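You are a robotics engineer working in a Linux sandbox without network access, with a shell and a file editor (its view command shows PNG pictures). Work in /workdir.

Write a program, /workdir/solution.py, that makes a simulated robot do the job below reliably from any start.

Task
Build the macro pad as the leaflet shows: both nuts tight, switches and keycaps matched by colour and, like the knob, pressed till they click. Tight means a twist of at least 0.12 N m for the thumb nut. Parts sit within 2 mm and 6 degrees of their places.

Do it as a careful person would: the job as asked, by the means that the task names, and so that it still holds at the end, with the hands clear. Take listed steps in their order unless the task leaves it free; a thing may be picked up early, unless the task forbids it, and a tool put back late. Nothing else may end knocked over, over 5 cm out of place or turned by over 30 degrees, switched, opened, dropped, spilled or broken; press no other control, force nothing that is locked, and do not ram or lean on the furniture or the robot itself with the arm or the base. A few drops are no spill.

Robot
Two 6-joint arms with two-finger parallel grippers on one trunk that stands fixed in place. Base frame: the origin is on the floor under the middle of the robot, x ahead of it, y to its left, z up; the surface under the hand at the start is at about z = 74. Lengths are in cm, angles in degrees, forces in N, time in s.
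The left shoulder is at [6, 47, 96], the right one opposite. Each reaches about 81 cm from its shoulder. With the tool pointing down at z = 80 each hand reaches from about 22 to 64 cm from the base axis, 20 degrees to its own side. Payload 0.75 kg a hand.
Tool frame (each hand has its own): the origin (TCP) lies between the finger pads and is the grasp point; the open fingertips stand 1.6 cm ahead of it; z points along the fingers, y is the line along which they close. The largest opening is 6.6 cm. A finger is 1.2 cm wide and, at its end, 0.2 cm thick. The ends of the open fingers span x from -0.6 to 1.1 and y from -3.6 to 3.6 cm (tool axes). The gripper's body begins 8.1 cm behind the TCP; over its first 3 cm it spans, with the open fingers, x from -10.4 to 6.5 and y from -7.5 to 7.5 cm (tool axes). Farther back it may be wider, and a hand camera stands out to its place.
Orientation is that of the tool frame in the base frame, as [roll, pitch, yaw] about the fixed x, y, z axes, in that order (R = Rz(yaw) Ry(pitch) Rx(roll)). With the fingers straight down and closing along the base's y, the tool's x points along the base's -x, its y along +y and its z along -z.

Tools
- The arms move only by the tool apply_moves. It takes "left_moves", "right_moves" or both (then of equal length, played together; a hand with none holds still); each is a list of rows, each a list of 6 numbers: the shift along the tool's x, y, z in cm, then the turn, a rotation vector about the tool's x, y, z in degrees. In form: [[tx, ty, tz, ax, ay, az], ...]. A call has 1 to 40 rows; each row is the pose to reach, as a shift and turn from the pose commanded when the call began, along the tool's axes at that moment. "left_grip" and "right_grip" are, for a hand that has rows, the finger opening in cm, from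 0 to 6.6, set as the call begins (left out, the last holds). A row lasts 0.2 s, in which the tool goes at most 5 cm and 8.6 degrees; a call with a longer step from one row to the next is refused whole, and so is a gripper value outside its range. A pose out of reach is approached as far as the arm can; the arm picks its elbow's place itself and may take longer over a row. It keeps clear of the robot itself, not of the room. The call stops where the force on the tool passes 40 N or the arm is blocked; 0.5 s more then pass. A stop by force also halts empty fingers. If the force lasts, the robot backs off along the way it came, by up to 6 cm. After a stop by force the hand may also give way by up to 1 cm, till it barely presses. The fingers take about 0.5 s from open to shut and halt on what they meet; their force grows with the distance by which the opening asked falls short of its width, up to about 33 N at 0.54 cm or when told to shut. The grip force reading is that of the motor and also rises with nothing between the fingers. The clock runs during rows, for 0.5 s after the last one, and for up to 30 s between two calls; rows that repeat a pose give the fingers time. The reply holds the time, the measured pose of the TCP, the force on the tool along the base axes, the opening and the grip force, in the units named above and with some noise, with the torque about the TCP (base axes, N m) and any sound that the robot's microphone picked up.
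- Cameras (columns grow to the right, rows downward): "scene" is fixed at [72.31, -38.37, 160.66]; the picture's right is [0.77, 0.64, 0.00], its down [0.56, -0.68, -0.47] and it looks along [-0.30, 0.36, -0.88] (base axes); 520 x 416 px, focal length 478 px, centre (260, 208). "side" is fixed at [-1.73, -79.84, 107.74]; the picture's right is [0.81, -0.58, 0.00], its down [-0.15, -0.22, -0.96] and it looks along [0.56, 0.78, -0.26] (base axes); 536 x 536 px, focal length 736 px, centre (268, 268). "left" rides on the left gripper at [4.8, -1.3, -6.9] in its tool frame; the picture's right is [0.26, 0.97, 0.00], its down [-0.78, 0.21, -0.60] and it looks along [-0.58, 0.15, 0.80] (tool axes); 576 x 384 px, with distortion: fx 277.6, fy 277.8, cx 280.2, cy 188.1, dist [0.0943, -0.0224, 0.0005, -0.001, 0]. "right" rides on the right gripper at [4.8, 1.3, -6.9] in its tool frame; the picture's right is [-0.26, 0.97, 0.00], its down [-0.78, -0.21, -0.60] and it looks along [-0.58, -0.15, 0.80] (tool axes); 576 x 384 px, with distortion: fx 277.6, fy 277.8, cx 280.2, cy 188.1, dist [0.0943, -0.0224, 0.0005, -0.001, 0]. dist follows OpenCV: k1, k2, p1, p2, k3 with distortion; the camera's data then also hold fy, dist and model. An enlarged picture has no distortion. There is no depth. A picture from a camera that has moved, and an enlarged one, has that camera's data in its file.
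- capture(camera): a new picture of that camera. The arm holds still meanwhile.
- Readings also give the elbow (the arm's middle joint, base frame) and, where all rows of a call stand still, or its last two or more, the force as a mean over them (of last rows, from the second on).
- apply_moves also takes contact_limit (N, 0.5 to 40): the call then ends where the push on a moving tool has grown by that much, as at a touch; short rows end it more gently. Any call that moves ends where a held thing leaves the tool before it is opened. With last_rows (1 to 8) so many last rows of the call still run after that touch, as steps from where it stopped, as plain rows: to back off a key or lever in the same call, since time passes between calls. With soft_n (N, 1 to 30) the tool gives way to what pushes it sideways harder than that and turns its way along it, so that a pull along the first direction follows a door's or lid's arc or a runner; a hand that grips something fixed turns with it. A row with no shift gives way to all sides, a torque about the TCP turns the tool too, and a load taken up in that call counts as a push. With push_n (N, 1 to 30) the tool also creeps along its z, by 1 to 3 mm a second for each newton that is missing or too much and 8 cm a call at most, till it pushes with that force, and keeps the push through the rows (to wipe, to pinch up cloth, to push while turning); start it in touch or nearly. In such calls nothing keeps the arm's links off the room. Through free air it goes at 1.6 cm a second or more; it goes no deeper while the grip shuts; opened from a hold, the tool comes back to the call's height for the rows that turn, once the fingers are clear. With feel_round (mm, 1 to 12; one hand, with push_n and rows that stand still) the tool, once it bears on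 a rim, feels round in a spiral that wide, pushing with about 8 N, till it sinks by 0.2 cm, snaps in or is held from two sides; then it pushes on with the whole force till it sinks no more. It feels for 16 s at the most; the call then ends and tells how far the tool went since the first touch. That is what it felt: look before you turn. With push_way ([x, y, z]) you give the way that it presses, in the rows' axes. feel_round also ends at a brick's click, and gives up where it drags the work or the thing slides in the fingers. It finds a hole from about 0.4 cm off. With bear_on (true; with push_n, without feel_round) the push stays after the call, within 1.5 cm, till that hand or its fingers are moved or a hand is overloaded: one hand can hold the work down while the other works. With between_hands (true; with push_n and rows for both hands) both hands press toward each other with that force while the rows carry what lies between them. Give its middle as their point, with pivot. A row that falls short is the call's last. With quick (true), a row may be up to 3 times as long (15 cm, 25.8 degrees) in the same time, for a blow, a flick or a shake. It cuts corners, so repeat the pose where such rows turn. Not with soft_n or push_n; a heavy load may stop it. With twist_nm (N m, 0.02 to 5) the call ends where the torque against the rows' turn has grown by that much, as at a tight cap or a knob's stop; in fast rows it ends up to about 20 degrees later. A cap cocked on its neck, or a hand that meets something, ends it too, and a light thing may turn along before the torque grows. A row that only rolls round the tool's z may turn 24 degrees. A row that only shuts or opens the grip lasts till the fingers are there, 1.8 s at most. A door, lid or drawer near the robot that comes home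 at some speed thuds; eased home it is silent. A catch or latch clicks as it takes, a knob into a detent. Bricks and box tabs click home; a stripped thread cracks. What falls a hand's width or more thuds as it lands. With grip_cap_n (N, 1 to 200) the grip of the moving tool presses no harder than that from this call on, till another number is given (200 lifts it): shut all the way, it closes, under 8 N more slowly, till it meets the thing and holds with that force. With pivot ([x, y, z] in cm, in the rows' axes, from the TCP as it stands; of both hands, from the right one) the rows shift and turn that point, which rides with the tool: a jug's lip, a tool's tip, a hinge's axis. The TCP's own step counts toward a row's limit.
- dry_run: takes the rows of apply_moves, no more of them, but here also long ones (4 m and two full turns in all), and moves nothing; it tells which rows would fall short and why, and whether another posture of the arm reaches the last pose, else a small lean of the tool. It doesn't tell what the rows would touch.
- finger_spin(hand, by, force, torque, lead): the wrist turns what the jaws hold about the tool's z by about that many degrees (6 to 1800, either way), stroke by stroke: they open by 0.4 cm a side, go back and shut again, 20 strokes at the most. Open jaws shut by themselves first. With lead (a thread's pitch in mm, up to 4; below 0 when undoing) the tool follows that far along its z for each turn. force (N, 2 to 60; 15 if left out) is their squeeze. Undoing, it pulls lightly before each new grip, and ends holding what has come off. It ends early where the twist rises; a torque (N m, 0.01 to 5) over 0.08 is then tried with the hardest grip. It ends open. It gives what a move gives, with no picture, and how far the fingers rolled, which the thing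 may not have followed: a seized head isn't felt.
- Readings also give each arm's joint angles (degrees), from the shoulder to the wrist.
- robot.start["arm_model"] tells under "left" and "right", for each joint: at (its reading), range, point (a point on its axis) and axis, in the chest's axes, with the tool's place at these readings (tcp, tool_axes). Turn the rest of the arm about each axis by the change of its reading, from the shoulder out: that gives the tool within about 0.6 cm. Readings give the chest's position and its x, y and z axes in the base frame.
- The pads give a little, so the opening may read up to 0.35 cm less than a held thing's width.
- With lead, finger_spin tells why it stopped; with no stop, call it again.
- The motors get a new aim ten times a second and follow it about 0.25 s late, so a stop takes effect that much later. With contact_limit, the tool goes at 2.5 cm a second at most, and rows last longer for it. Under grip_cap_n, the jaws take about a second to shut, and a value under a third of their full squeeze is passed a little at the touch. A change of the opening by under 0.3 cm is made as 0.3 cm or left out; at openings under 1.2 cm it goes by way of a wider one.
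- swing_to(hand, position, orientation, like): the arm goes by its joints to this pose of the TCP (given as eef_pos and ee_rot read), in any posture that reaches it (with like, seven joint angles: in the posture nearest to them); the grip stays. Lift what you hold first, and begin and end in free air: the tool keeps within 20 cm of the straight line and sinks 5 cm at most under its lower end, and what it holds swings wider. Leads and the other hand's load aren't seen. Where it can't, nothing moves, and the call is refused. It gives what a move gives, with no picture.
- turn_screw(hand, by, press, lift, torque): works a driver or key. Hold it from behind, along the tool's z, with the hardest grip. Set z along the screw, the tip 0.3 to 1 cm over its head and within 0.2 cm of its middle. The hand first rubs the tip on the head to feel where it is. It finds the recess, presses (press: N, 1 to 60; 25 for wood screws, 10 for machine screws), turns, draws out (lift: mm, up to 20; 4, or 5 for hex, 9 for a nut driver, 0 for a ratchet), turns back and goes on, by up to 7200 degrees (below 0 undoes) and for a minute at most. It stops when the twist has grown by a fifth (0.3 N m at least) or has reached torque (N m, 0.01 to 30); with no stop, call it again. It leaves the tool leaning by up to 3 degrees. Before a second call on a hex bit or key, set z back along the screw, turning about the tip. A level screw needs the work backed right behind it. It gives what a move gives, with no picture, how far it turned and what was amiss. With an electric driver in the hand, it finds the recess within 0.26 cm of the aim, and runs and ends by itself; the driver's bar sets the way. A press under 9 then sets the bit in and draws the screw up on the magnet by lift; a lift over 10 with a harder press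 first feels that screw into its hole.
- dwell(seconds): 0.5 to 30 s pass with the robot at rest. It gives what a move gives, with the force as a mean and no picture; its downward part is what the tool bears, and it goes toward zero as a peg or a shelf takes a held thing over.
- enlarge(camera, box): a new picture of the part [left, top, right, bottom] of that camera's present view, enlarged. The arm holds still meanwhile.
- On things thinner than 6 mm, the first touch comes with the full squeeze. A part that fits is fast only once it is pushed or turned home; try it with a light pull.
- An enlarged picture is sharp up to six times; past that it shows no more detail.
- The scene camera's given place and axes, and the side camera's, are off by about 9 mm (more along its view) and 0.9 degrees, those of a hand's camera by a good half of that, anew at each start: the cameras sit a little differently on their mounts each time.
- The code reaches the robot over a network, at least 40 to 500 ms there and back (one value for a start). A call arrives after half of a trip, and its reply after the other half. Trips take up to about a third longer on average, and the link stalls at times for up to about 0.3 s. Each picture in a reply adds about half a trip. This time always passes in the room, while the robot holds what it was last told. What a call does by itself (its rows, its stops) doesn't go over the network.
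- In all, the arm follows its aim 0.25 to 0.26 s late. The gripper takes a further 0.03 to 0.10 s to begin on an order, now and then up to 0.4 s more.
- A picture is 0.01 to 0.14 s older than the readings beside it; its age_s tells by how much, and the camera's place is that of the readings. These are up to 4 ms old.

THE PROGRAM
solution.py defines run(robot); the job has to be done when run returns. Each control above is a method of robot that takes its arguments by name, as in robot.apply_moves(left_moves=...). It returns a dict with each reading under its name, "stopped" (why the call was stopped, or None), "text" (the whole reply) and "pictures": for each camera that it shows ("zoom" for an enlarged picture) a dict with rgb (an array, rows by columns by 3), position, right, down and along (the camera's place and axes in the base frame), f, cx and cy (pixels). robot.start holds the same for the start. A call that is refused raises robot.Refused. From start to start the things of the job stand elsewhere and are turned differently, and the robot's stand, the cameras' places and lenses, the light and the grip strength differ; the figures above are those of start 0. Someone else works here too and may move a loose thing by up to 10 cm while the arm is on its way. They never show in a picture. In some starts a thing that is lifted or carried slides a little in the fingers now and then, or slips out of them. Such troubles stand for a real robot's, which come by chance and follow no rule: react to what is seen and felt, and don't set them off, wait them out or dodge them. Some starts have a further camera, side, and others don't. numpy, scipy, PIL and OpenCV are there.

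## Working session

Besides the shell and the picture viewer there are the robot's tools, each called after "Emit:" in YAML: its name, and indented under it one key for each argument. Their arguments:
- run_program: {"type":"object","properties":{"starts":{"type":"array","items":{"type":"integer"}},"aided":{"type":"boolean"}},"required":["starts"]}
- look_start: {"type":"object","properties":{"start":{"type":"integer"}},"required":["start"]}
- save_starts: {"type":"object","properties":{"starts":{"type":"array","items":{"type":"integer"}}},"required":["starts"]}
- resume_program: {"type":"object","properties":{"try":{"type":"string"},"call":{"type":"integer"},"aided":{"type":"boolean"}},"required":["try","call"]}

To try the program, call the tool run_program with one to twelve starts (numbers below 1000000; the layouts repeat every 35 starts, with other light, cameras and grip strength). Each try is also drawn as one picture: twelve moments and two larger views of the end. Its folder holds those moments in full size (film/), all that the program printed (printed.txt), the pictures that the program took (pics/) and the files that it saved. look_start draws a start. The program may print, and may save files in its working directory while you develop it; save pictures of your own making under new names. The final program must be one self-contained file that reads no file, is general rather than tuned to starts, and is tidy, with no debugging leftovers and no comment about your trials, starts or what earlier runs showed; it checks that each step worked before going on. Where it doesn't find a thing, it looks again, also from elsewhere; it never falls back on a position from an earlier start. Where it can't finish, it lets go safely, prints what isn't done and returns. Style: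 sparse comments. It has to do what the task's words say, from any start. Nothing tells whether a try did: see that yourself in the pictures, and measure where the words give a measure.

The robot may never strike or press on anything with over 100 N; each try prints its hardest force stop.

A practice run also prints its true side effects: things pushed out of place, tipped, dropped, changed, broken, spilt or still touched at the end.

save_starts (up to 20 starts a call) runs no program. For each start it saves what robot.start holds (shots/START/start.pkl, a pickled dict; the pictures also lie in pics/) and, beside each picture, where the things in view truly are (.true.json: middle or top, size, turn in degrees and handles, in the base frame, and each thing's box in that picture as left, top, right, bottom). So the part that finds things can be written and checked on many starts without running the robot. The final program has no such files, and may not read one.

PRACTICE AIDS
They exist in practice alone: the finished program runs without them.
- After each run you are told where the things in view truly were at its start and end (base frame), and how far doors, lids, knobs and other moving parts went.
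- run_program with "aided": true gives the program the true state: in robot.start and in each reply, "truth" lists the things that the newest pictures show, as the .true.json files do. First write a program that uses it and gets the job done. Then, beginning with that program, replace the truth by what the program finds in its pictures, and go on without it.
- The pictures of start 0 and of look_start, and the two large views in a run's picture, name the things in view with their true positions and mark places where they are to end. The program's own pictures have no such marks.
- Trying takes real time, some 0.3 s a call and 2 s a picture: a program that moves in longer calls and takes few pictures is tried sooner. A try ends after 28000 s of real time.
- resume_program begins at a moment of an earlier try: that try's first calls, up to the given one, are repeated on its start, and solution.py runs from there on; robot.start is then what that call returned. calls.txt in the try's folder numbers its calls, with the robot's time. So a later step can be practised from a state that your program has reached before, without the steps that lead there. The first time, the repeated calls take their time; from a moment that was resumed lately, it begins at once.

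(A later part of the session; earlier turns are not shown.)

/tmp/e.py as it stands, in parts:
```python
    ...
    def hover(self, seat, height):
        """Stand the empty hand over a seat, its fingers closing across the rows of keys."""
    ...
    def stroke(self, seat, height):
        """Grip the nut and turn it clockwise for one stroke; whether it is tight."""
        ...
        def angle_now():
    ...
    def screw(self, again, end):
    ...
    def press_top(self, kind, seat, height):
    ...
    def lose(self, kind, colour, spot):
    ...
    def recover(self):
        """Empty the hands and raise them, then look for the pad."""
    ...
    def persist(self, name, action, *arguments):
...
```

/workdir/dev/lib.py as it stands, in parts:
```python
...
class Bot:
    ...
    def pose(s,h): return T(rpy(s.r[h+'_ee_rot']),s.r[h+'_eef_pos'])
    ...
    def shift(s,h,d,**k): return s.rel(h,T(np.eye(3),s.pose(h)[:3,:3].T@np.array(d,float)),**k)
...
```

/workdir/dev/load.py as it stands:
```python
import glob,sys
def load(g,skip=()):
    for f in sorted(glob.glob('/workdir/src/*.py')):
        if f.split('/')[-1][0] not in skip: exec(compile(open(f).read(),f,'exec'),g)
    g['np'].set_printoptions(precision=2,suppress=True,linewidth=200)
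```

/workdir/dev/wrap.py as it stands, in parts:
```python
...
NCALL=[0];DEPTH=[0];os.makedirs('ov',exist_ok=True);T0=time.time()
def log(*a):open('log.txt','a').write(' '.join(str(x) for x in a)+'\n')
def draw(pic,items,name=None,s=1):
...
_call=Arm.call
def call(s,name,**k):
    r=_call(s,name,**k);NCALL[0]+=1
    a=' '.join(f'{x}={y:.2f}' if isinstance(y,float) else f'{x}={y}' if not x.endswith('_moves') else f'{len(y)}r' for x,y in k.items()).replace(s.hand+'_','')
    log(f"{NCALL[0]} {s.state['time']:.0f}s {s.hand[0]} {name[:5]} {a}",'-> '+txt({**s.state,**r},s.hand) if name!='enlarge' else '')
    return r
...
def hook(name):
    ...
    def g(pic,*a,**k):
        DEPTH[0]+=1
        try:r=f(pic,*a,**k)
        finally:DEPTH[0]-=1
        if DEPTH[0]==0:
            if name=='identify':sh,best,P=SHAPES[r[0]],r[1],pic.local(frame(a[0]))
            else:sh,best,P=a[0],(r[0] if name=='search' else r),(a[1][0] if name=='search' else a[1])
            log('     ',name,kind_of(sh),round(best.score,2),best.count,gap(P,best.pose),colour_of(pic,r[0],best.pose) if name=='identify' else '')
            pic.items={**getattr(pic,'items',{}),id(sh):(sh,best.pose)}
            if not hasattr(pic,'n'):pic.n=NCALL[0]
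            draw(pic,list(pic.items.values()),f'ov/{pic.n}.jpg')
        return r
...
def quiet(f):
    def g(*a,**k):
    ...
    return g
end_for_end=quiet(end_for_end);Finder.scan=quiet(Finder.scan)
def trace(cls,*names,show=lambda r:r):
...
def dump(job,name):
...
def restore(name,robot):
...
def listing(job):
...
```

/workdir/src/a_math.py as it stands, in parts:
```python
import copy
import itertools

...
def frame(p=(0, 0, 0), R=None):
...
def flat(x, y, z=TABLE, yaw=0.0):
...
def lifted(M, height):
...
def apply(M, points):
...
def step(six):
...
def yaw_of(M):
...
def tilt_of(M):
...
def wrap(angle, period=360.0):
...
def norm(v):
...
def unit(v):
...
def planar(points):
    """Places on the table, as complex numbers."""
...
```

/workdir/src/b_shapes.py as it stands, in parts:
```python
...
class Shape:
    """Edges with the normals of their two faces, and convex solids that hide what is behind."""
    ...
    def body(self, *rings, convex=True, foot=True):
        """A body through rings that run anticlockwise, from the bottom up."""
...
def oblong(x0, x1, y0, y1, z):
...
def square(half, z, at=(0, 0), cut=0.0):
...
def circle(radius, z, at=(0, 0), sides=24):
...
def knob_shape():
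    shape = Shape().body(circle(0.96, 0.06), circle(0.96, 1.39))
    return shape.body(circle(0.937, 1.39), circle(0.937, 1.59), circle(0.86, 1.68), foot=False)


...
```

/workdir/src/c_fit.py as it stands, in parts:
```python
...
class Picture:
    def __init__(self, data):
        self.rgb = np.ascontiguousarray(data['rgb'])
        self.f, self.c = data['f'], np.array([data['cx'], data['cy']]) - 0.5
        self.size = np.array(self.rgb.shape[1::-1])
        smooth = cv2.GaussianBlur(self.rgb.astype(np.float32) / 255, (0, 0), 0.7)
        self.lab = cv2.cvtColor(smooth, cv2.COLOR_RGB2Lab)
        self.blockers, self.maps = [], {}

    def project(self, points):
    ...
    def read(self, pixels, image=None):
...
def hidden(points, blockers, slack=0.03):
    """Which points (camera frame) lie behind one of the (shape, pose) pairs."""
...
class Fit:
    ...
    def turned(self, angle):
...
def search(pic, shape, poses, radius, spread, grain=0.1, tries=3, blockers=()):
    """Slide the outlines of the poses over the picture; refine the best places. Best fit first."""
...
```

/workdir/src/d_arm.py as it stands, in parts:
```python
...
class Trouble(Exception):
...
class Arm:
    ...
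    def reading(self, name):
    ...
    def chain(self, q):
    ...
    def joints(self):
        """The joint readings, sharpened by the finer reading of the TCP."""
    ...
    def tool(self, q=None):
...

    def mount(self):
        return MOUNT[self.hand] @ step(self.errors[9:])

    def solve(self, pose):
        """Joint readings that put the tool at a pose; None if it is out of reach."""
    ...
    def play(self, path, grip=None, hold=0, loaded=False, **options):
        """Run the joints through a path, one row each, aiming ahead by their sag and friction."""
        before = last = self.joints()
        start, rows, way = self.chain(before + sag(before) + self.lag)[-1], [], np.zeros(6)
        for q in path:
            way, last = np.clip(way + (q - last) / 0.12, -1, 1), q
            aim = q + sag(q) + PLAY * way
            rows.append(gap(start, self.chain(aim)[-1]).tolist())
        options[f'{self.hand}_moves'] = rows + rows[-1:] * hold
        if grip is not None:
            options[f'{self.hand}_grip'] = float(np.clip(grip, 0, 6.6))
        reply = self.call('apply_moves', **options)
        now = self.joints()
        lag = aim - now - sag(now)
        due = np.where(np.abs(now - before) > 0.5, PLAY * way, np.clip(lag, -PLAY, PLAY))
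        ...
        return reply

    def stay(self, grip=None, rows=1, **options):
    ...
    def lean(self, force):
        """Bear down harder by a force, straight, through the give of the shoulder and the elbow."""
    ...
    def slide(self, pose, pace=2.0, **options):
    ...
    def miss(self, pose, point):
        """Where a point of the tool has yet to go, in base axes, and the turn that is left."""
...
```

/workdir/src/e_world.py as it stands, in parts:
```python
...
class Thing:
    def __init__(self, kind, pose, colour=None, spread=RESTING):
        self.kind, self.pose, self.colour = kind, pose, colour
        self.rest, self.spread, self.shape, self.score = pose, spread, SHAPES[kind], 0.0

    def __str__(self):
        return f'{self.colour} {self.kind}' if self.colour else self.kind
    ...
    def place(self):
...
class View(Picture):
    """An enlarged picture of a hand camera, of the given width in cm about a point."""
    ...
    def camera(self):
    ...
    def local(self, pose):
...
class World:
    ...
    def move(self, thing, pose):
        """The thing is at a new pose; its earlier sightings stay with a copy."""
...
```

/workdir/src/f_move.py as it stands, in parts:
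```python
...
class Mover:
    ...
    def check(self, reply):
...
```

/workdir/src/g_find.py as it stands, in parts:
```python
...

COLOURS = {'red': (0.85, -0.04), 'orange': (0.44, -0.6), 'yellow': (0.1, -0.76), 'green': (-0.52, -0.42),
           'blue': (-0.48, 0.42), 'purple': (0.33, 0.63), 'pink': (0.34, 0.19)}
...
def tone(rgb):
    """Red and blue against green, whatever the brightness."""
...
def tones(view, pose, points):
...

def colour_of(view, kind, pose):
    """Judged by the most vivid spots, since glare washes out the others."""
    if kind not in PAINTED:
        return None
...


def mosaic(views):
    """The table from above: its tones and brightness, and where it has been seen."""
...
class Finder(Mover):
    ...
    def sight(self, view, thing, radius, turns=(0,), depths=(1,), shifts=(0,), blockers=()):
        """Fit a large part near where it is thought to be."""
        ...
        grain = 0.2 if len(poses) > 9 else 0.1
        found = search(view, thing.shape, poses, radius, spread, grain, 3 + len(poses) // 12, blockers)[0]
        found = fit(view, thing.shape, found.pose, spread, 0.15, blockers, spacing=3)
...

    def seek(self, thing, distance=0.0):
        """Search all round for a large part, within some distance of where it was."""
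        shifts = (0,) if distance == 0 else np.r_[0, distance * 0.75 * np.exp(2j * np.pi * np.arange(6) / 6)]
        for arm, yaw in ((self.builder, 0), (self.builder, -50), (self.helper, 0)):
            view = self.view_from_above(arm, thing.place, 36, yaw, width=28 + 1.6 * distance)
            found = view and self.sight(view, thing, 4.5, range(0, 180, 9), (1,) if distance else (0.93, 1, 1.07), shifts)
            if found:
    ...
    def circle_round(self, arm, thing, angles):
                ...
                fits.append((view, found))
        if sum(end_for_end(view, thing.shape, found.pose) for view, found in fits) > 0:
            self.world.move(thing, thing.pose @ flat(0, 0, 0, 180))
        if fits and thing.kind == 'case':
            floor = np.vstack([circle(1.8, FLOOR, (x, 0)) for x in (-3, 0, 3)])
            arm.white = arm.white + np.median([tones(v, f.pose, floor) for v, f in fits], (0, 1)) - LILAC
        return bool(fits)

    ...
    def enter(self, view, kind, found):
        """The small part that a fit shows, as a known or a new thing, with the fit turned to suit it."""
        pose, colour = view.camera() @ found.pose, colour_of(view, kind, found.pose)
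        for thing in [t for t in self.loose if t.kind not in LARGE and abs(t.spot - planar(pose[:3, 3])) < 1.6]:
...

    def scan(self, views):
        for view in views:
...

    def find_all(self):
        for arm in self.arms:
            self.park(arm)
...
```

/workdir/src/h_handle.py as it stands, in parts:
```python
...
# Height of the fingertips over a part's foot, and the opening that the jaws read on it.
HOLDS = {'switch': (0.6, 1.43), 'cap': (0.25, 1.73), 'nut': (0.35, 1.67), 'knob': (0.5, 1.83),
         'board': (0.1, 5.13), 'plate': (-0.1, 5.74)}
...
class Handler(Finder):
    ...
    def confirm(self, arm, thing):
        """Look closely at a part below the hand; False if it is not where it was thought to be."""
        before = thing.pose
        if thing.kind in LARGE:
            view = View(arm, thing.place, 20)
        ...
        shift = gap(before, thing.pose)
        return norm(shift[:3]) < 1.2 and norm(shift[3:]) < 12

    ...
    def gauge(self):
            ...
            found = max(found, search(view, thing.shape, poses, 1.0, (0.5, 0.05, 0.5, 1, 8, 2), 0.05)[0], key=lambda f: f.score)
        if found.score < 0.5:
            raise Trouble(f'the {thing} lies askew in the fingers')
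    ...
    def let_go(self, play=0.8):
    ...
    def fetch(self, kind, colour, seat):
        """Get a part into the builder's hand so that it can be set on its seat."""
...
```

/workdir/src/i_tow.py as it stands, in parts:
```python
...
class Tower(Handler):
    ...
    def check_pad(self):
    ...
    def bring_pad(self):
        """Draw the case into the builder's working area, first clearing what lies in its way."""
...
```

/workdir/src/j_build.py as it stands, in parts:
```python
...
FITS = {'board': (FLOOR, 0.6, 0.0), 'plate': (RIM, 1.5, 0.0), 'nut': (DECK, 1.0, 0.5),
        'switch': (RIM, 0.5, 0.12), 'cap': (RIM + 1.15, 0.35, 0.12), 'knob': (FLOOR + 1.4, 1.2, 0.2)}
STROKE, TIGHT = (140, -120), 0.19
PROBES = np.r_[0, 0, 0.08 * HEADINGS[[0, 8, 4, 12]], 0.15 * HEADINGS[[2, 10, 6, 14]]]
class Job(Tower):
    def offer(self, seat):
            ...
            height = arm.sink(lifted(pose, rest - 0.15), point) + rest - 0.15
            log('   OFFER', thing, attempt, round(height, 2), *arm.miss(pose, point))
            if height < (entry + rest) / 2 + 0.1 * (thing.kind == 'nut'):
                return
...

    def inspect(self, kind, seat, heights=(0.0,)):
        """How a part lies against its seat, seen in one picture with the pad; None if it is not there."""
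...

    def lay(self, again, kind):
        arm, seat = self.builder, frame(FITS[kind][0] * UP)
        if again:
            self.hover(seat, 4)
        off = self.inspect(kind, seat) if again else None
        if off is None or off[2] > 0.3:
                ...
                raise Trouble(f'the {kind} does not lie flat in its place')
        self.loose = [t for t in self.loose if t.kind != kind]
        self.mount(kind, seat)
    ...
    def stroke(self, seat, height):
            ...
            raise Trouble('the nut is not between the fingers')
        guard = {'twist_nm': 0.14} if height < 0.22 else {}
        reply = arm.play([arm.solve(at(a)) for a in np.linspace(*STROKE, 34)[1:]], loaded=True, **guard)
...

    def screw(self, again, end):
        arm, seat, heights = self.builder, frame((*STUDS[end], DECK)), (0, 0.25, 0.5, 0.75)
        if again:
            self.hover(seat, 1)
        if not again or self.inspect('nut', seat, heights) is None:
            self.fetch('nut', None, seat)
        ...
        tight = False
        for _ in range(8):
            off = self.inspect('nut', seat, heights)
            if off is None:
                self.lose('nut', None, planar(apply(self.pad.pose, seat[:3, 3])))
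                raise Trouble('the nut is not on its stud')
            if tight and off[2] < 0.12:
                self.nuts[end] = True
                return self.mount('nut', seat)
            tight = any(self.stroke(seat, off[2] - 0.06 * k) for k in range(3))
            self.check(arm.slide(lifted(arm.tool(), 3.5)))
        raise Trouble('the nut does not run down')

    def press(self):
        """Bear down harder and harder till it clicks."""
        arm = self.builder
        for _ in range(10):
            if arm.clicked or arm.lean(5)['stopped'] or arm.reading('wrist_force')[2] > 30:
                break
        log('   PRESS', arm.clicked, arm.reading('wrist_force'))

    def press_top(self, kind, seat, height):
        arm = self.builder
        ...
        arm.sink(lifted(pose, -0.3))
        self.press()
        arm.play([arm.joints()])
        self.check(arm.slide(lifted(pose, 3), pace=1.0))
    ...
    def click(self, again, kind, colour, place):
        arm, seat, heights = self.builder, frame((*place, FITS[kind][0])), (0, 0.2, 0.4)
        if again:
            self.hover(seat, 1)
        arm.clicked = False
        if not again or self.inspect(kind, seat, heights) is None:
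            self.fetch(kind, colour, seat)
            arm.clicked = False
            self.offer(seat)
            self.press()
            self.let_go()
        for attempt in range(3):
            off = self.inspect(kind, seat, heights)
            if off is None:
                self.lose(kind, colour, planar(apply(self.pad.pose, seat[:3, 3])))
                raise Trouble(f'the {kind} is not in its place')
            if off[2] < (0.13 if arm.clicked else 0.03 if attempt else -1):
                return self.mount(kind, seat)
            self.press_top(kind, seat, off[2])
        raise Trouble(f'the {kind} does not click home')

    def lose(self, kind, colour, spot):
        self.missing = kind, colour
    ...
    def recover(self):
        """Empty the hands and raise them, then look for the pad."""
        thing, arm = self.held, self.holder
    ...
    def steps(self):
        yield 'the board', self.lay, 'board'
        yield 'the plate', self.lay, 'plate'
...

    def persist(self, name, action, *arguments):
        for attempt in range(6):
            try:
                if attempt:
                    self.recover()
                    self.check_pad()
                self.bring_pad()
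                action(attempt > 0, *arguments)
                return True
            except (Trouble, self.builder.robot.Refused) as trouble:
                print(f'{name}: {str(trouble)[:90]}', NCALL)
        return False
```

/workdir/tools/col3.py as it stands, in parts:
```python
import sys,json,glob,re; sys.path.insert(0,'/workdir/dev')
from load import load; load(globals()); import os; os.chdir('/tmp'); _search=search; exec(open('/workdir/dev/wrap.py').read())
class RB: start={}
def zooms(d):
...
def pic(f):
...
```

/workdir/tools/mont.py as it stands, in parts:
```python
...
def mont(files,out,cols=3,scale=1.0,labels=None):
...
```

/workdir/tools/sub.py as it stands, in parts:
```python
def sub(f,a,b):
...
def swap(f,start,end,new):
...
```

View /workdir/view/m.png

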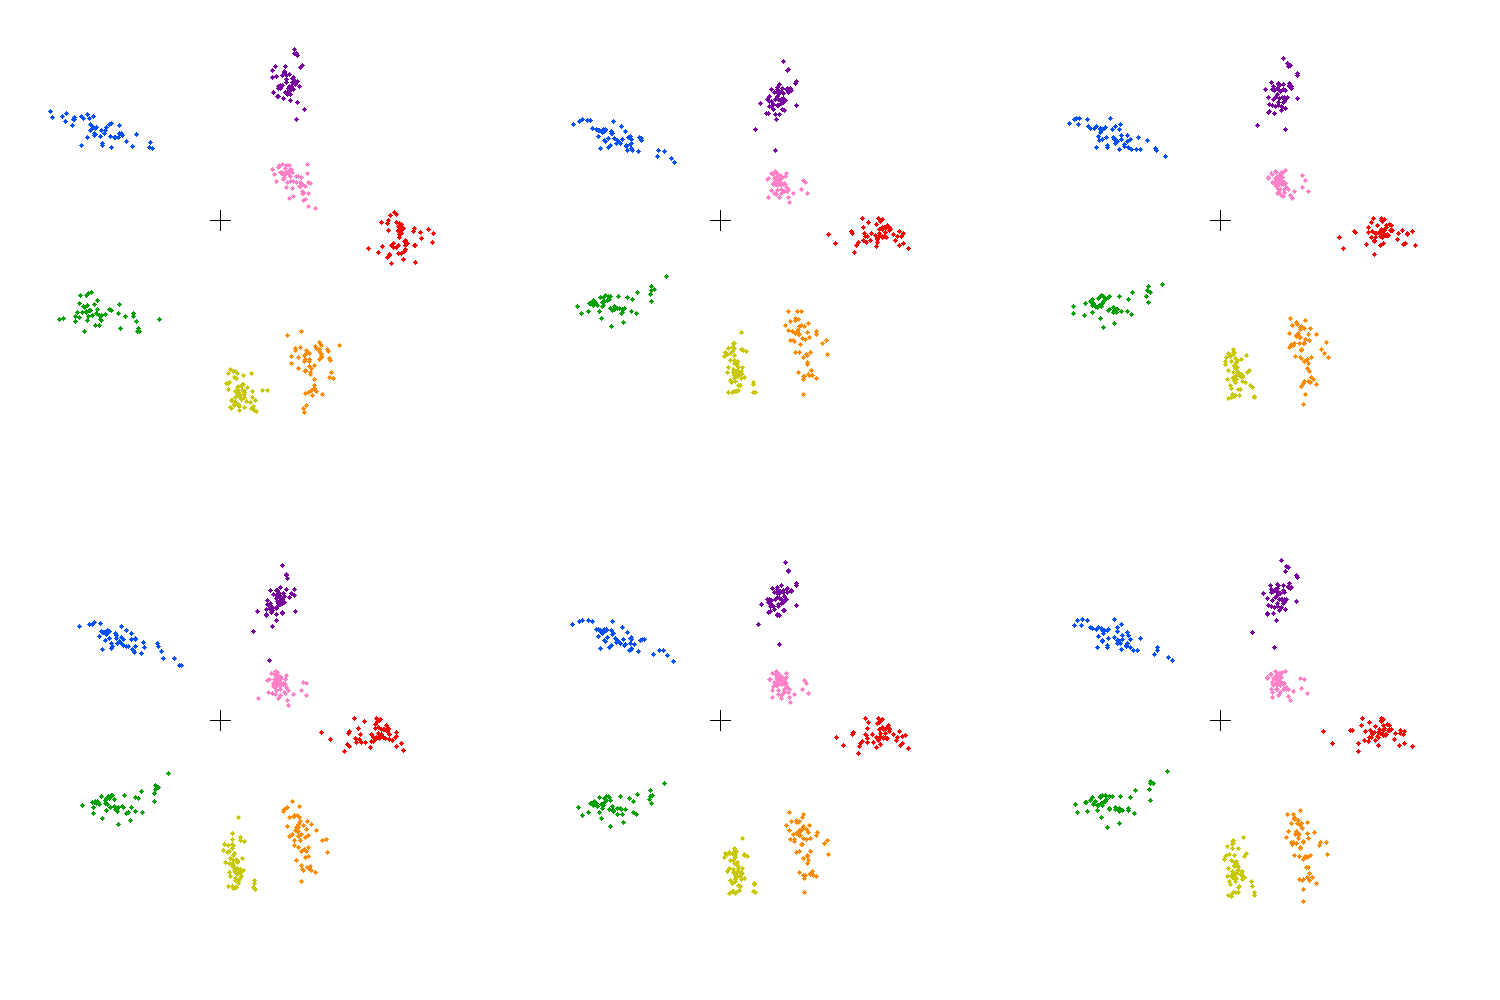

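```bash
cd /workdir/runs && for k in switch cap knob; do echo $k; cat 033_start*/log.txt | grep -E "PRESS|INSPECT" | grep -A1 "PRESS True" | grep "INSPECT $k" | tr -d '[]' | awk '{printf "%s/%s(%s,%s) ", $3,$6,$7,$8}'; echo; done; cat 033_start*/log.txt | grep -E "INSPECT (board|plate)" | cut -c1-90; cat ../tools/sub.py
```

```text
switch
0.7/-0.05(-0.1,0.05) 0.73/-0.08(-0.17,0.23) 0.77/-0.07(0.47,0.8) 0.69/-0.07(0.69,-0.17) 0.73/-0.09(0.22,0.39) 0.72/-0.1(0.34,0.68) 0.73/-0.09(0.59,1.27) 0.67/-0.02(-0.06,-0.11) 0.67/-0.02(-0.12,-0.27) 0.7/0.(0.78,0.87) 0.68/0.(0.64,-0.4) 0.72/-0.01(0.56,-0.33) 0.72/-0.02(0.32,-0.29) 0.69/-0.04(0.87,0.53) 0.74/-0.02(-0.27,0.2) 0.75/-0.04(-0.21,0.2) 0.76/-0.05(-0.45,0.63) 0.7/-0.04(-0.25,-0.15) 0.68/-0.05(0.12,-0.48) 0.71/-0.03(0.05,-0.34) 0.75/-0.05(0.74,-0.47) 0.62/-0.04(1.08,-0.06) 0.68/-0.04(-0.01,-0.62) 0.7/-0.03(-0.14,-0.76) 0.71/-0.05(0.03,-0.5) 0.69/-0.03(-0.19,-0.08) 0.73/-0.03(-0.17,-0.22) 0.74/-0.01(0.43,0.37) 0.69/-0.03(-0.01,-0.01) 0.76/-0.04(0.11,0.21) 0.75/-0.03(0.04,-0.19) 0.71/-0.06(0.24,0.39) 
cap
0.63/0.05(-0.03,1.03) 0.57/0.05(-0.65,1.03) 0.69/0.09(0.36,0.99) 0.66/0.08(-0.99,1.62) 0.61/0.09(0.17,1.34) 0.66/0.09(0.7,0.71) 0.72/0.09(-0.11,0.81) 0.66/0.1(0.74,0.68) 0.68/0.06(-0.32,1.58) 0.74/0.03(1.3,-0.58) 0.71/0.05(1.49,-0.6) 0.73/0.05(1.61,-0.33) 0.75/0.07(1.99,-0.48) 0.74/0.05(1.67,-0.84) 0.74/0.07(1.53,-0.66) 0.72/0.08(1.48,-0.5) 0.73/0.1(-0.95,1.18) 0.75/0.1(-1.43,1.31) 0.69/0.11(-1.21,1.3) 0.74/0.06(-0.67,1.01) 0.72/0.09(-1.82,0.88) 0.72/0.06(-1.12,1.02) 0.71/0.08(-1.11,1.36) 
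knob
0.68/-0.36(-0.32,-0.14) 
   INSPECT board 0.32 [-0.13 -0.03  0.48 -0.21  1.1   0.14] True
   INSPECT board 0.31 [-0.15 -0.03  0.48 -0.15  0.77  0.01] True
   INSPECT board 0.29 [-0.08 -0.04  0.21  0.73 -1.43  0.63] True
   INSPECT board 0.32 [-0.14 -0.03  0.47  0.09  0.75  0.03] True
   INSPECT board 0.31 [-0.13 -0.03  0.47 -0.29  1.    0.1 ] True
   INSPECT board 0.82 [ 0.02 -0.03  0.14  0.13 -0.13  0.12] True
   INSPECT plate 0.97 [ 0.04 -0.04  0.01 -0.33  0.21 -0.22] True
   INSPECT board 0.93 [ 0.    0.04  0.13 -0.32  0.1   0.07] True
   INSPECT plate 0.97 [ 0.03 -0.03  0.05 -0.23  0.52  0.18] True
   INSPECT board 0.9 [-0.03 -0.    0.15  0.17 -0.43 -0.51] True
   INSPECT plate 0.97 [ 0.03  0.06  0.07 -0.03  0.53 -0.04] True
   INSPECT board 0.84 [ 0.03  0.01  0.12  0.36 -0.14 -0.2 ] True
   INSPECT plate 0.97 [-0.08 -0.    0.02  0.65  0.12  0.02] True
   INSPECT board 0.91 [ 0.01  0.04  0.13 -0.38  0.23  0.07] True
   INSPECT plate 0.97 [ 0.   -0.01  0.09  0.38  0.65  0.52] True
   INSPECT board 0.83 [-0.08  0.03  0.15  0.25  0.22 -0.05] True
   INSPECT plate 0.97 [ 0.    0.04  0.09  0.29  0.78 -0.12] True
   INSPECT board 0.84 [ 0.01 -0.05  0.13  0.09 -0.59 -0.12] True
   INSPECT plate 0.95 [ 0.   -0.06  0.08 -0.79  0.32  0.08] True
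   INSPECT board 0.82 [-0.07 -0.04  0.16  0.98 -1.23  0.  ] True
   INSPECT plate 0.97 [-0.02 -0.03  0.11  0.95  0.63  0.28] True
def sub(f,a,b):
    f={'a':'a_math','b':'b_shapes','c':'c_fit','d':'d_arm','e':'e_world','f':'f_move','g':'g_find','h':'h_handle','i':'i_build'}.get(f,f)
    f=f if '.' in f else f'/workdir/src/{f}.py'
    s=open(f).read();assert s.count(a)==1,(f,a[:60],s.count(a));open(f,'w').write(s.replace(a,b))
def swap(f,start,end,new):
    f={'a':'a_math','b':'b_shapes','c':'c_fit','d':'d_arm','e':'e_world','f':'f_move','g':'g_find','h':'h_handle','i':'i_build'}.get(f,f)
    f=f if '.' in f else f'/workdir/src/{f}.py'
    s=open(f).read();assert s.count(start)==1,(f,start,s.count(start));a=s.index(start);b=s.index(end,a+1) if end else len(s);open(f,'w').write(s[:a]+new+s[b:])
```

```bash
cd /workdir && cp -r src /tmp/src033 && cat > /tmp/e1.py <<'E'
from sub import *
sub('b','''    shape = Shape().body(circle(0.96, 0.06), circle(0.96, 1.39))
    return shape.body(circle(0.937, 1.39), circle(0.937, 1.59), circle(0.86, 1.68), foot=False)''',
'''    shape = Shape().body(circle(0.95, 0.05), circle(0.95, 1.28))
    return shape.body(circle(0.925, 1.28), circle(0.925, 1.46), circle(0.848, 1.55), foot=False)''')
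sub('c','''        smooth = cv2.GaussianBlur(self.rgb.astype(np.float32) / 255, (0, 0), 0.7)
''','''        gain = np.clip(150 / (np.percentile(self.rgb[::4, ::4].max(2), 80) + 1), 1, 3)
        smooth = cv2.GaussianBlur(np.minimum(self.rgb * np.float32(gain / 255), 1), (0, 0), 0.7)
''')
sub('d','''            rows.append(gap(start, self.chain(aim)[-1]).tolist())
''','''            rows.append(gap(start, self.chain(aim)[-1]).tolist())
        count = int(max(norm(rows[0][:3]) / 2.5, norm(rows[0][3:]) / 8.4)) + 1
        rows[:1] = np.linspace(np.zeros(6), rows[0], min(count, 6) + 1)[1:].tolist()
''')
sub('e','''SHAPES[kind], 0.0
''','''SHAPES[kind], 0.0
        self.tints = []
''')
swap('g','COLOURS = {','LILAC','''COLOURS = {'red': (0.81, -0.07), 'orange': (0.42, -0.6), 'yellow': (0.08, -0.78), 'green': (-0.57, -0.43),
           'blue': (-0.54, 0.41), 'purple': (0.3, 0.61), 'pink': (0.31, 0.18)}
''')
swap('g','def colour_of(','def mosaic','''def tint_of(view, kind, pose):
    """Judged by the bright and vivid spots: glare washes out some, and shaded ones take on the table's colour."""
    points = apply(pose, PAINTED[kind])
    shown = ~hidden(points, [(SHAPES[kind], pose), *view.blockers], 0.06)
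    rgb = view.read(view.project(points[shown if shown.sum() > 9 else ...])[None], view.rgb)[0]
    samples = tone(rgb) - view.arm.white
    return np.average(samples, 0, (np.maximum(samples @ unit(np.median(samples, 0)), 0.001) * (rgb.max(1) + 1.0)) ** 4)


def unlikeness(tint, colour):
    ratio = np.log(planar(tint) / planar(COLOURS[colour]) + 1e-6)
    return np.hypot(0.35 * ratio.real, ratio.imag)


def agreement(view, kind, pose):
    """How well the colours of the board or the plate lie as they should; about 1 at best."""
    if kind == 'board':
        marks = [(np.vstack([oblong(-x, x, -y, y, 0.5) for x in (0.1, 2.6, 5) for y in (0.3, 0.6)]), 'green', 1),
                 (np.vstack([oblong(-x, x, -y, y, 0.5) for x, y in ((6, 1), (6, 2), (1, 3.3), (4.5, 3.3))]), 'green', -1),
                 (circle(0.5, 1.17, ENCODER, 8), 'green', -0.7)]
    else:
        marks = [(square(0.9, 0.5, at, 0.9 * 0.6), colour, 1 / 7) for colour, at in SEATS.items()]
    return sum(weight * np.clip(tones(view, pose, points) @ unit(COLOURS[colour]) / 0.2, 0, 1).mean()
               for points, colour, weight in marks)


''')
swap('g','''        found = search(view, thing.shape, poses, radius, spread, grain''','''    def seek(''','''        fits = search(view, thing.shape, poses, radius, spread, grain, 3 + len(poses) // 12, blockers)
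        if len(turns) > 9 and thing.kind != 'case':
            fits += [fit(view, thing.shape, f.pose @ flat(0, 0, 0, 180), spread, 0.3, blockers) for f in fits]
        found = max(fits, key=lambda f: f.score + (0 if thing.kind == 'case' else 0.4 * agreement(view, thing.kind, f.pose)))
        found = fit(view, thing.shape, found.pose, spread, 0.15, blockers, spacing=3)
        if len(turns) > 9 and thing.kind == 'case' and end_for_end(view, thing.shape, found.pose) > 0:
            found = fit(view, thing.shape, found.pose @ flat(0, 0, 0, 180), spread, 0.15, blockers, spacing=3)
        return found if found.score > 0.52 and found.count > 150 else None

''')
sub('g','''        for arm, yaw in ((self.builder, 0), (self.builder, -50), (self.helper, 0)):
''','''        if thing.spread is PROPPED:
            self.world.move(thing, flat(*thing.place[:2], TABLE + 1))
        for arm, yaw in ((self.builder, 0), (self.builder, -50), (self.helper, 0)):
''')
sub('g',"(1,) if distance else (0.93, 1, 1.07), shifts)","(1,) if distance else (0.93, 1, 1.07), shifts)")
swap('g','''        if sum(end_for_end(view''','''            floor =''','''        if fits and thing.kind == 'case':
            if sum(end_for_end(view, thing.shape, found.pose) for view, found in fits) > 0:
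                self.world.move(thing, thing.pose @ flat(0, 0, 0, 180))
''')
swap('g','''        pose, colour = view.camera() @ found.pose''','''    def scan(''','''        pose, tint = view.camera() @ found.pose, tint_of(view, kind, found.pose) if kind in PAINTED else None
        near = [t for t in self.loose if t.kind not in LARGE and abs(t.spot - planar(pose[:3, 3])) < 1.6]
        same = (t for t in near if t.kind == kind and (tint is None or unlikeness(tint, t.colour) < 0.55))
        thing = next(same, None) or Thing(kind, flat(*pose[:2, 3], TABLE, yaw_of(pose)))
        self.loose = [t for t in self.loose if t not in near] + [thing]
        thing.score = max(thing.score, found.score)
        if tint is not None:
            thing.tints.append(tint)
            thing.colour = min(COLOURS, key=lambda colour: unlikeness(np.mean(thing.tints, 0), colour))
        angle = yaw_of(thing.pose) - yaw_of(pose)
        return thing, found.turned(angle if kind in ROUND else 90 * round(angle / 90))

''')
sub('h',"        before = thing.pose\n","        before, colour = thing.pose, thing.colour\n")
sub('h',"return norm(shift[:3]) < 1.2 and norm(shift[3:]) < 12","return thing.colour == colour and norm(shift[:3]) < 1.2 and norm(shift[3:]) < 12")
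sub('h',"'knob': (0.5, 1.83)","'knob': (0.45, 1.8)")
sub('h',"if found.score < 0.5:","if found.score < 0.42:")
J='j_build'
sub(J,"(FLOOR + 1.4, 1.2, 0.2)","(FLOOR + 1.27, 1.3, 0.12)")
sub(J,"STROKE, TIGHT = (140, -120), 0.19","STROKE, TIGHT = (140, -115), 0.175")
swap(J,"    def inspect(","    def mount(",'''    def judge(self, view, base, kind, seat, heights):
        spread = (0.2, 0.2, 0.3, 5, 5, 3) if kind in LARGE else (0.03, 0.03, 0.5, 2, 2, 2)
        found = max((fit(view, SHAPES[kind], base @ lifted(seat, h), spread, 0.15, [(self.pad.shape, base)], spacing=3)
                     for h in heights), key=lambda f: f.score)
        return found.score, gap(base @ seat, found.pose)

    def inspect(self, kind, seat, heights=(0.0,)):
        """How high a part stands over its seat, seen in one picture with the pad; None if it is not there."""
        view = View(self.builder, apply(self.pad.pose, seat[:3, 3] + 0.5 * UP), 22 if kind in LARGE else 11)
        pad = self.sight_pad(view, blockers=[(SHAPES[kind], view.local(self.pad.pose @ lifted(seat, heights[-1] / 2)))])
        if pad is None:
            raise Trouble('the pad is not where it was')
        score, off = self.judge(view, pad.pose, kind, seat, heights)
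        square_in = norm(off[:2]) < 0.16 and off[2] > -0.25 and norm(off[3:5]) < (2.5 if kind in LARGE else 6)
        return off[2] if square_in and score > (0.45 if self.builder.clicked else 0.55) else None

''')
sub(J,"            log('   OFFER', thing, attempt, round(height, 2), *arm.miss(pose, point))\n","")
swap(J,"        off = self.inspect(kind, seat) if again else None","        self.loose = [t for t in self.loose if t.kind != kind]",'''        height = self.inspect(kind, seat) if again else None
        if height is None or height > 0.3:
            thing = self.fetch(kind, None, seat)
            self.hints.append(thing.spot)
            self.offer(seat)
            self.let_go(0.7)
            self.loose.append(thing)
            self.check(arm.slide(lifted(arm.tool(), 4)))
            height = self.inspect(kind, seat)
            if height is None or height > 0.3:
                raise Trouble(f'the {kind} does not lie flat in its place')
''')
swap(J,"        guard = {'twist_nm'","    def screw(",'''        guard = {'twist_nm': 0.12} if height < 0.22 else {}
        reply = arm.play([arm.solve(at(a)) for a in np.linspace(*STROKE, 34)[1:]], loaded=True, **guard)
        twists = [0.0, 0.0]
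        if arm.reading('width') > 1 and (reply['stopped'] or height < 0.1 and arm.reading('ft_torque')[2] > 0.11):
            for angle in np.arange(angle_now(), -163, -5)[1:9]:
                self.check(arm.play([arm.solve(at(angle))], hold=2, loaded=True))
                twists.append(arm.reading('ft_torque')[2])
                if sorted(twists)[-2] > TIGHT + 0.04:
                    break
        arm.stay(2.8, 2)
        return np.mean(sorted(twists)[-2:]) > TIGHT

''')
swap(J,"        for _ in range(8):\n            off = self.inspect('nut'","    def press_top(",'''        for _ in range(8):
            height = self.inspect('nut', seat, heights)
            if height is None:
                self.lose('nut', None, planar(apply(self.pad.pose, seat[:3, 3])))
                raise Trouble('the nut is not on its stud')
            if tight and height < 0.14:
                self.nuts[end] = True
                return self.mount('nut', seat)
            tight = any(self.stroke(seat, height - 0.057 * k) for k in range(3))
            self.check(arm.slide(lifted(arm.tool(), 3.5)))
        raise Trouble('the nut does not run down')

    def press(self, limit):
        """Bear down harder and harder till it clicks."""
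        arm, top = self.builder, self.builder.tool()[2, 3]
        for _ in range(10):
            if arm.clicked or arm.reading('wrist_force')[2] > limit or top - arm.tool()[2, 3] > 0.6 or arm.lean(5)['stopped']:
                break

''')
sub(J,"        self.press()\n        arm.play([arm.joints()])","        self.press(30)\n        arm.play([arm.joints()])")
swap(J,"        arm.clicked = False\n        if not again","    def lose(",'''        if not again or self.inspect(kind, seat, heights) is None:
            self.fetch(kind, colour, seat)
            arm.clicked = False
            self.offer(seat)
            self.press(22)
            self.let_go()
        for presses in range(4):
            height = self.inspect(kind, seat, heights)
            if height is None:
                self.lose(kind, colour, planar(apply(self.pad.pose, seat[:3, 3])))
                raise Trouble(f'the {kind} is not in its place')
            if height < 0.2 and (arm.clicked or presses > 1):
                return self.mount(kind, seat)
            self.press_top(kind, seat, height)
        raise Trouble(f'the {kind} does not click home')

''')
swap(J,"    def persist(",None,'''    def persist(self, name, action, *arguments):
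        self.builder.clicked = False
        for attempt in range(6):
            try:
                if attempt:
                    self.recover()
                action(attempt > 0, *arguments)
                return True
            except Exception as trouble:
                print(f'{name}: {str(trouble).splitlines()[0][:90]}')
        return False

    def withdraw(self):
        """Let go of everything and take the hands away."""
        for action in (self.recover, self.release, *(functools.partial(self.park, arm) for arm in self.arms)):
            try:
                action()
            except Exception as trouble:
                print(f'withdrawing: {trouble}')

    def release(self):
        if self.held is not None:
            arm = self.holder
            arm.sink(lifted(arm.tool(), -3))
            self.let_go()


def run(robot):
    job = Job(robot)
    steps = list(job.steps())
    while steps and job.persist(*steps[0]):
        steps.pop(0)
    job.withdraw()
    print('Not done: ' + ', '.join(step[0] for step in steps) if steps else 'The macro pad is built.')
''')
sub(J,"        yield 'the board', self.lay","        yield 'finding the parts', self.find_all\n        yield 'the board', self.lay")
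sub('g',"    def find_all(self):\n","    def find_all(self, again):\n        if again:\n            self.pad, self.loose = None, []\n")
sub('a',"import itertools","import functools\nimport itertools")
sub(J,'''    def lay(self, again, kind):
        arm, seat = self.builder, frame(FITS[kind][0] * UP)
        if again:
            self.hover(seat, 4)
''','''    def begin(self, again, seat, height):
        """Have the pad within reach; after a trouble, look for it first and stand the hand over the seat."""
        if again:
            self.check_pad()
        self.bring_pad()
        if again:
            self.hover(seat, height)

    def lay(self, again, kind):
        arm, seat = self.builder, frame(FITS[kind][0] * UP)
        self.begin(again, seat, 4)
''')
sub(J,"(0, 0.25, 0.5, 0.75)\n        if again:\n            self.hover(seat, 1)\n","(0, 0.25, 0.5, 0.75)\n        self.begin(again, seat, 1)\n")
sub(J,"(0, 0.2, 0.4)\n        if again:\n            self.hover(seat, 1)\n","(0, 0.2, 0.4)\n        self.begin(again, seat, 1)\n")
sub(J,'''"""Empty the hands and raise them, then look for the pad."""''','''"""Empty the hands and raise them."""''')
W='/workdir/dev/wrap.py'
sub(W,"colour_of(pic,r[0],best.pose) if name=='identify' else ''","tint_of(pic,r[0],best.pose) if name=='identify' and r[0] in PAINTED else ''")
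sub(W,"    r=_call(s,name,**k);NCALL[0]+=1\n","    if NCALL[0]>CAP[0]:raise Cap()\n    r=_call(s,name,**k);NCALL[0]+=1\n")
sub(W,"def log(*a)","CAP=[1900]\nclass Cap(BaseException):pass\ndef log(*a)")
sub(W,"end_for_end=quiet(end_for_end);","_efe=quiet(end_for_end)\ndef end_for_end(*a):\n    r=_efe(*a);log('      ENDS',round(r,3));return r\n")
open(W,'a').write('''
_judge=quiet(Job.judge)
def judge(s,view,base,kind,seat,heights):
    r=_judge(s,view,base,kind,seat,heights);log('   INSPECT',kind,round(r[0],2),r[1],'clicked'*s.builder.clicked)
    draw(view,[(s.pad.shape,base),(SHAPES[kind],base@seat@step(r[1]))],f'ov/{NCALL[0]}.jpg');return r
Job.judge=judge
_offer=Job.offer;SEAT=[None]
def offer(s,seat):SEAT[0]=seat;return _offer(s,seat)
Job.offer=offer
_sp=Job.sight_pad
def sight_pad(s,view,*a,**k):
    r=_sp(s,view,*a,**k)
    if r and s.held is not None and s.held.kind not in LARGE and SEAT[0] is not None:
        b=view.blockers;view.blockers=b+[(s.held.shape,inv(view.arm.mount())@s.held.grasp)]
        e=_judge(s,view,r.pose,s.held.kind,SEAT[0],(0,.2,.4));view.blockers=b;log('      EMPTY',s.held.kind,round(e[0],2),e[1])
    return r
Job.sight_pad=sight_pad
_sink=Arm.sink
def sink(s,pose,point=(PAD_X,0,TIP_Z),**k):
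    r=_sink(s,pose,point,**k);log('      sink',round(r,2),*s.miss(pose,point));return r
Arm.sink=sink
_print=print
def print(*a):_print(*a,NCALL);log('!!',*a);exc=sys.exc_info()[1];exc and not isinstance(exc,Trouble) and log(traceback.format_exc())
def drive(job,first=0,last=99):
    try:
        for k,a in list(enumerate(job.steps()))[first:last]:
            if k:dump(job,f'{NCALL[0]}_s{k}.pkl')
            if not job.persist(*a):print('FAILED',a[0]);break
            if not k:listing(job)
        job.withdraw()
    except Cap:print('CAP')
    print('end cpu',round(time.process_time()),'real',round(time.time()-T0))
''')
E
PYTHONPATH=tools python /tmp/e1.py && cat > dev/driver.py <<'E'
import sys; sys.path.insert(0,'/workdir/dev')
from load import load; load(globals()); exec(open('/workdir/dev/wrap.py').read())
trace(Job,'take','put_down','tow','find_large','survey','offer','persist','recover','press_top','stroke','press')
def run(robot):
    drive(Job(robot))
E
cat > tools/build.py <<'E'
import glob,re
s='\n\n\n'.join(open(f).read().strip('\n') for f in sorted(glob.glob('/workdir/src/*.py')))+'\n'
assert 'log(' not in s.replace('np.log(','') and 'NCALL' not in s
compile(s,'solution.py','exec');open('/workdir/solution.py','w').write(s);print(len(s.splitlines()),'lines; longest',max(map(len,s.splitlines())))
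E
python tools/build.py; cat > /tmp/t2.py <<'E'
import sys; sys.path.insert(0,'/workdir/tools')
exec(open('/workdir/tools/col3.py').read().split("if __name__")[0])
d='/workdir/runs/033_start0';job=restore(glob.glob(d+'/*_s0.pkl')[0],RB());Z=zooms(d);ims=[]
for n in(151,155,159,163):
    p,C=pic(Z[n]);p.arm=job.builder;p.local=lambda P:inv(C)@P
    t=Thing('board',flat(41,14,75),spread=PROPPED);t0=time.time()
    f=job.sight(p,t,4.5,range(0,180,9),(1,),np.r_[0,7.5*np.exp(2j*np.pi*np.arange(6)/6)])
    _print(n,f and (f.score,agreement(p,'board',f.pose),tilt_of(C@f.pose)),time.time()-t0);ims.append(draw(p,[(t.shape,f.pose)] if f else []))
    t=Thing('plate',flat(50,21,75),spread=PROPPED);g=job.sight(p,t,4.5,range(0,180,9),(1,),np.r_[0,7.5*np.exp(2j*np.pi*np.arange(6)/6)])
    _print('  plate',g and (g.score,agreement(p,'plate',g.pose),agreement(p,'plate',g.pose@flat(0,0,0,180))))
from mont import mont;mont(ims,'/workdir/view/m.png',2)
E
python /tmp/t2.py
```

```text
1726 lines; longest 131
151 (0.7763013438957413, np.float64(0.901830123476473), np.float64(17.251545831576557)) 0.2892181873321533
  plate (0.8622237068034669, np.float64(0.9999999999999998), np.float64(0.2857142857142857))
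155 (0.7760336983193813, np.float64(0.8975661574851725), np.float64(17.153357699863008)) 0.3037691116333008
  plate (0.7215059451635915, np.float64(0.8291632654824428), np.float64(0.1589679976999666))
159 (0.7877253533149914, np.float64(0.719829701944634), np.float64(17.275833247272402)) 0.3008432388305664
  plate (0.8593233622088784, np.float64(0.9999999999999998), np.float64(0.2783636239667794))
163 (0.7775078088466625, np.float64(0.7649323970331507), np.float64(17.184791524863943)) 0.321779727935791
  plate (0.8632046104411809, np.float64(0.9999999999999998), np.float64(0.2857142857142857))
```

View /workdir/view/m.png

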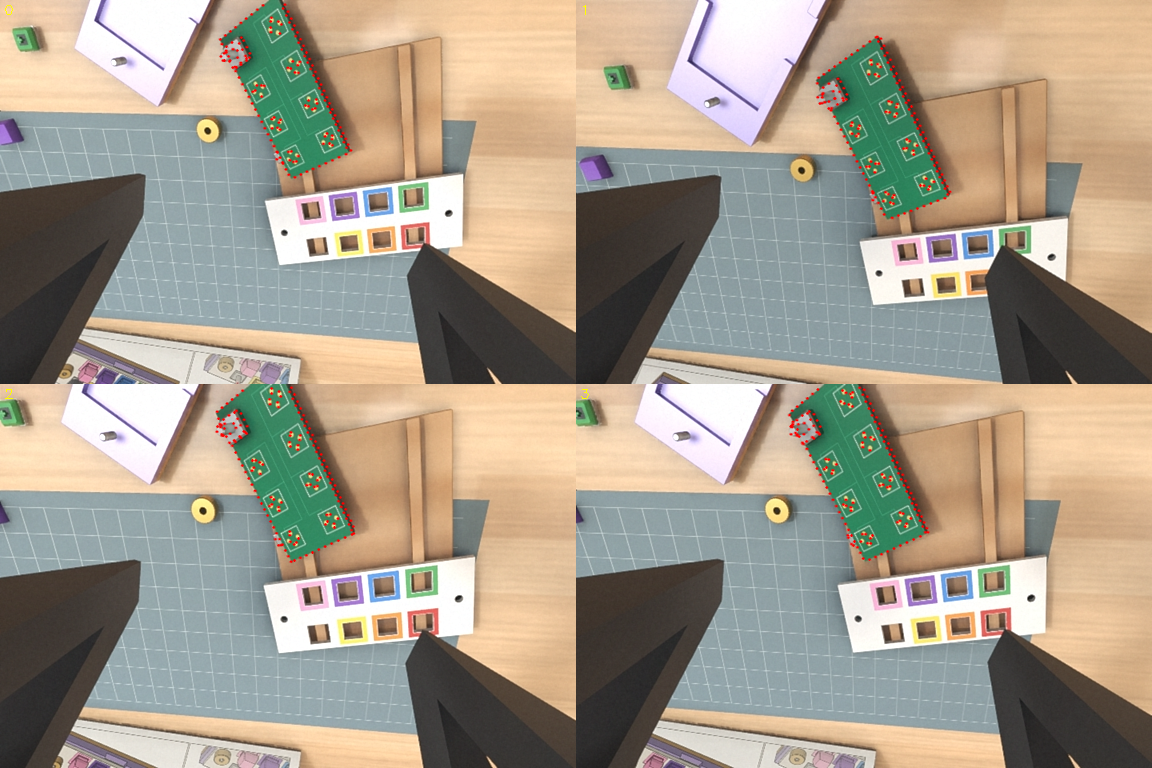

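```bash
cd /workdir && cp dev/driver.py solution.py
```

```text
(no output)
```

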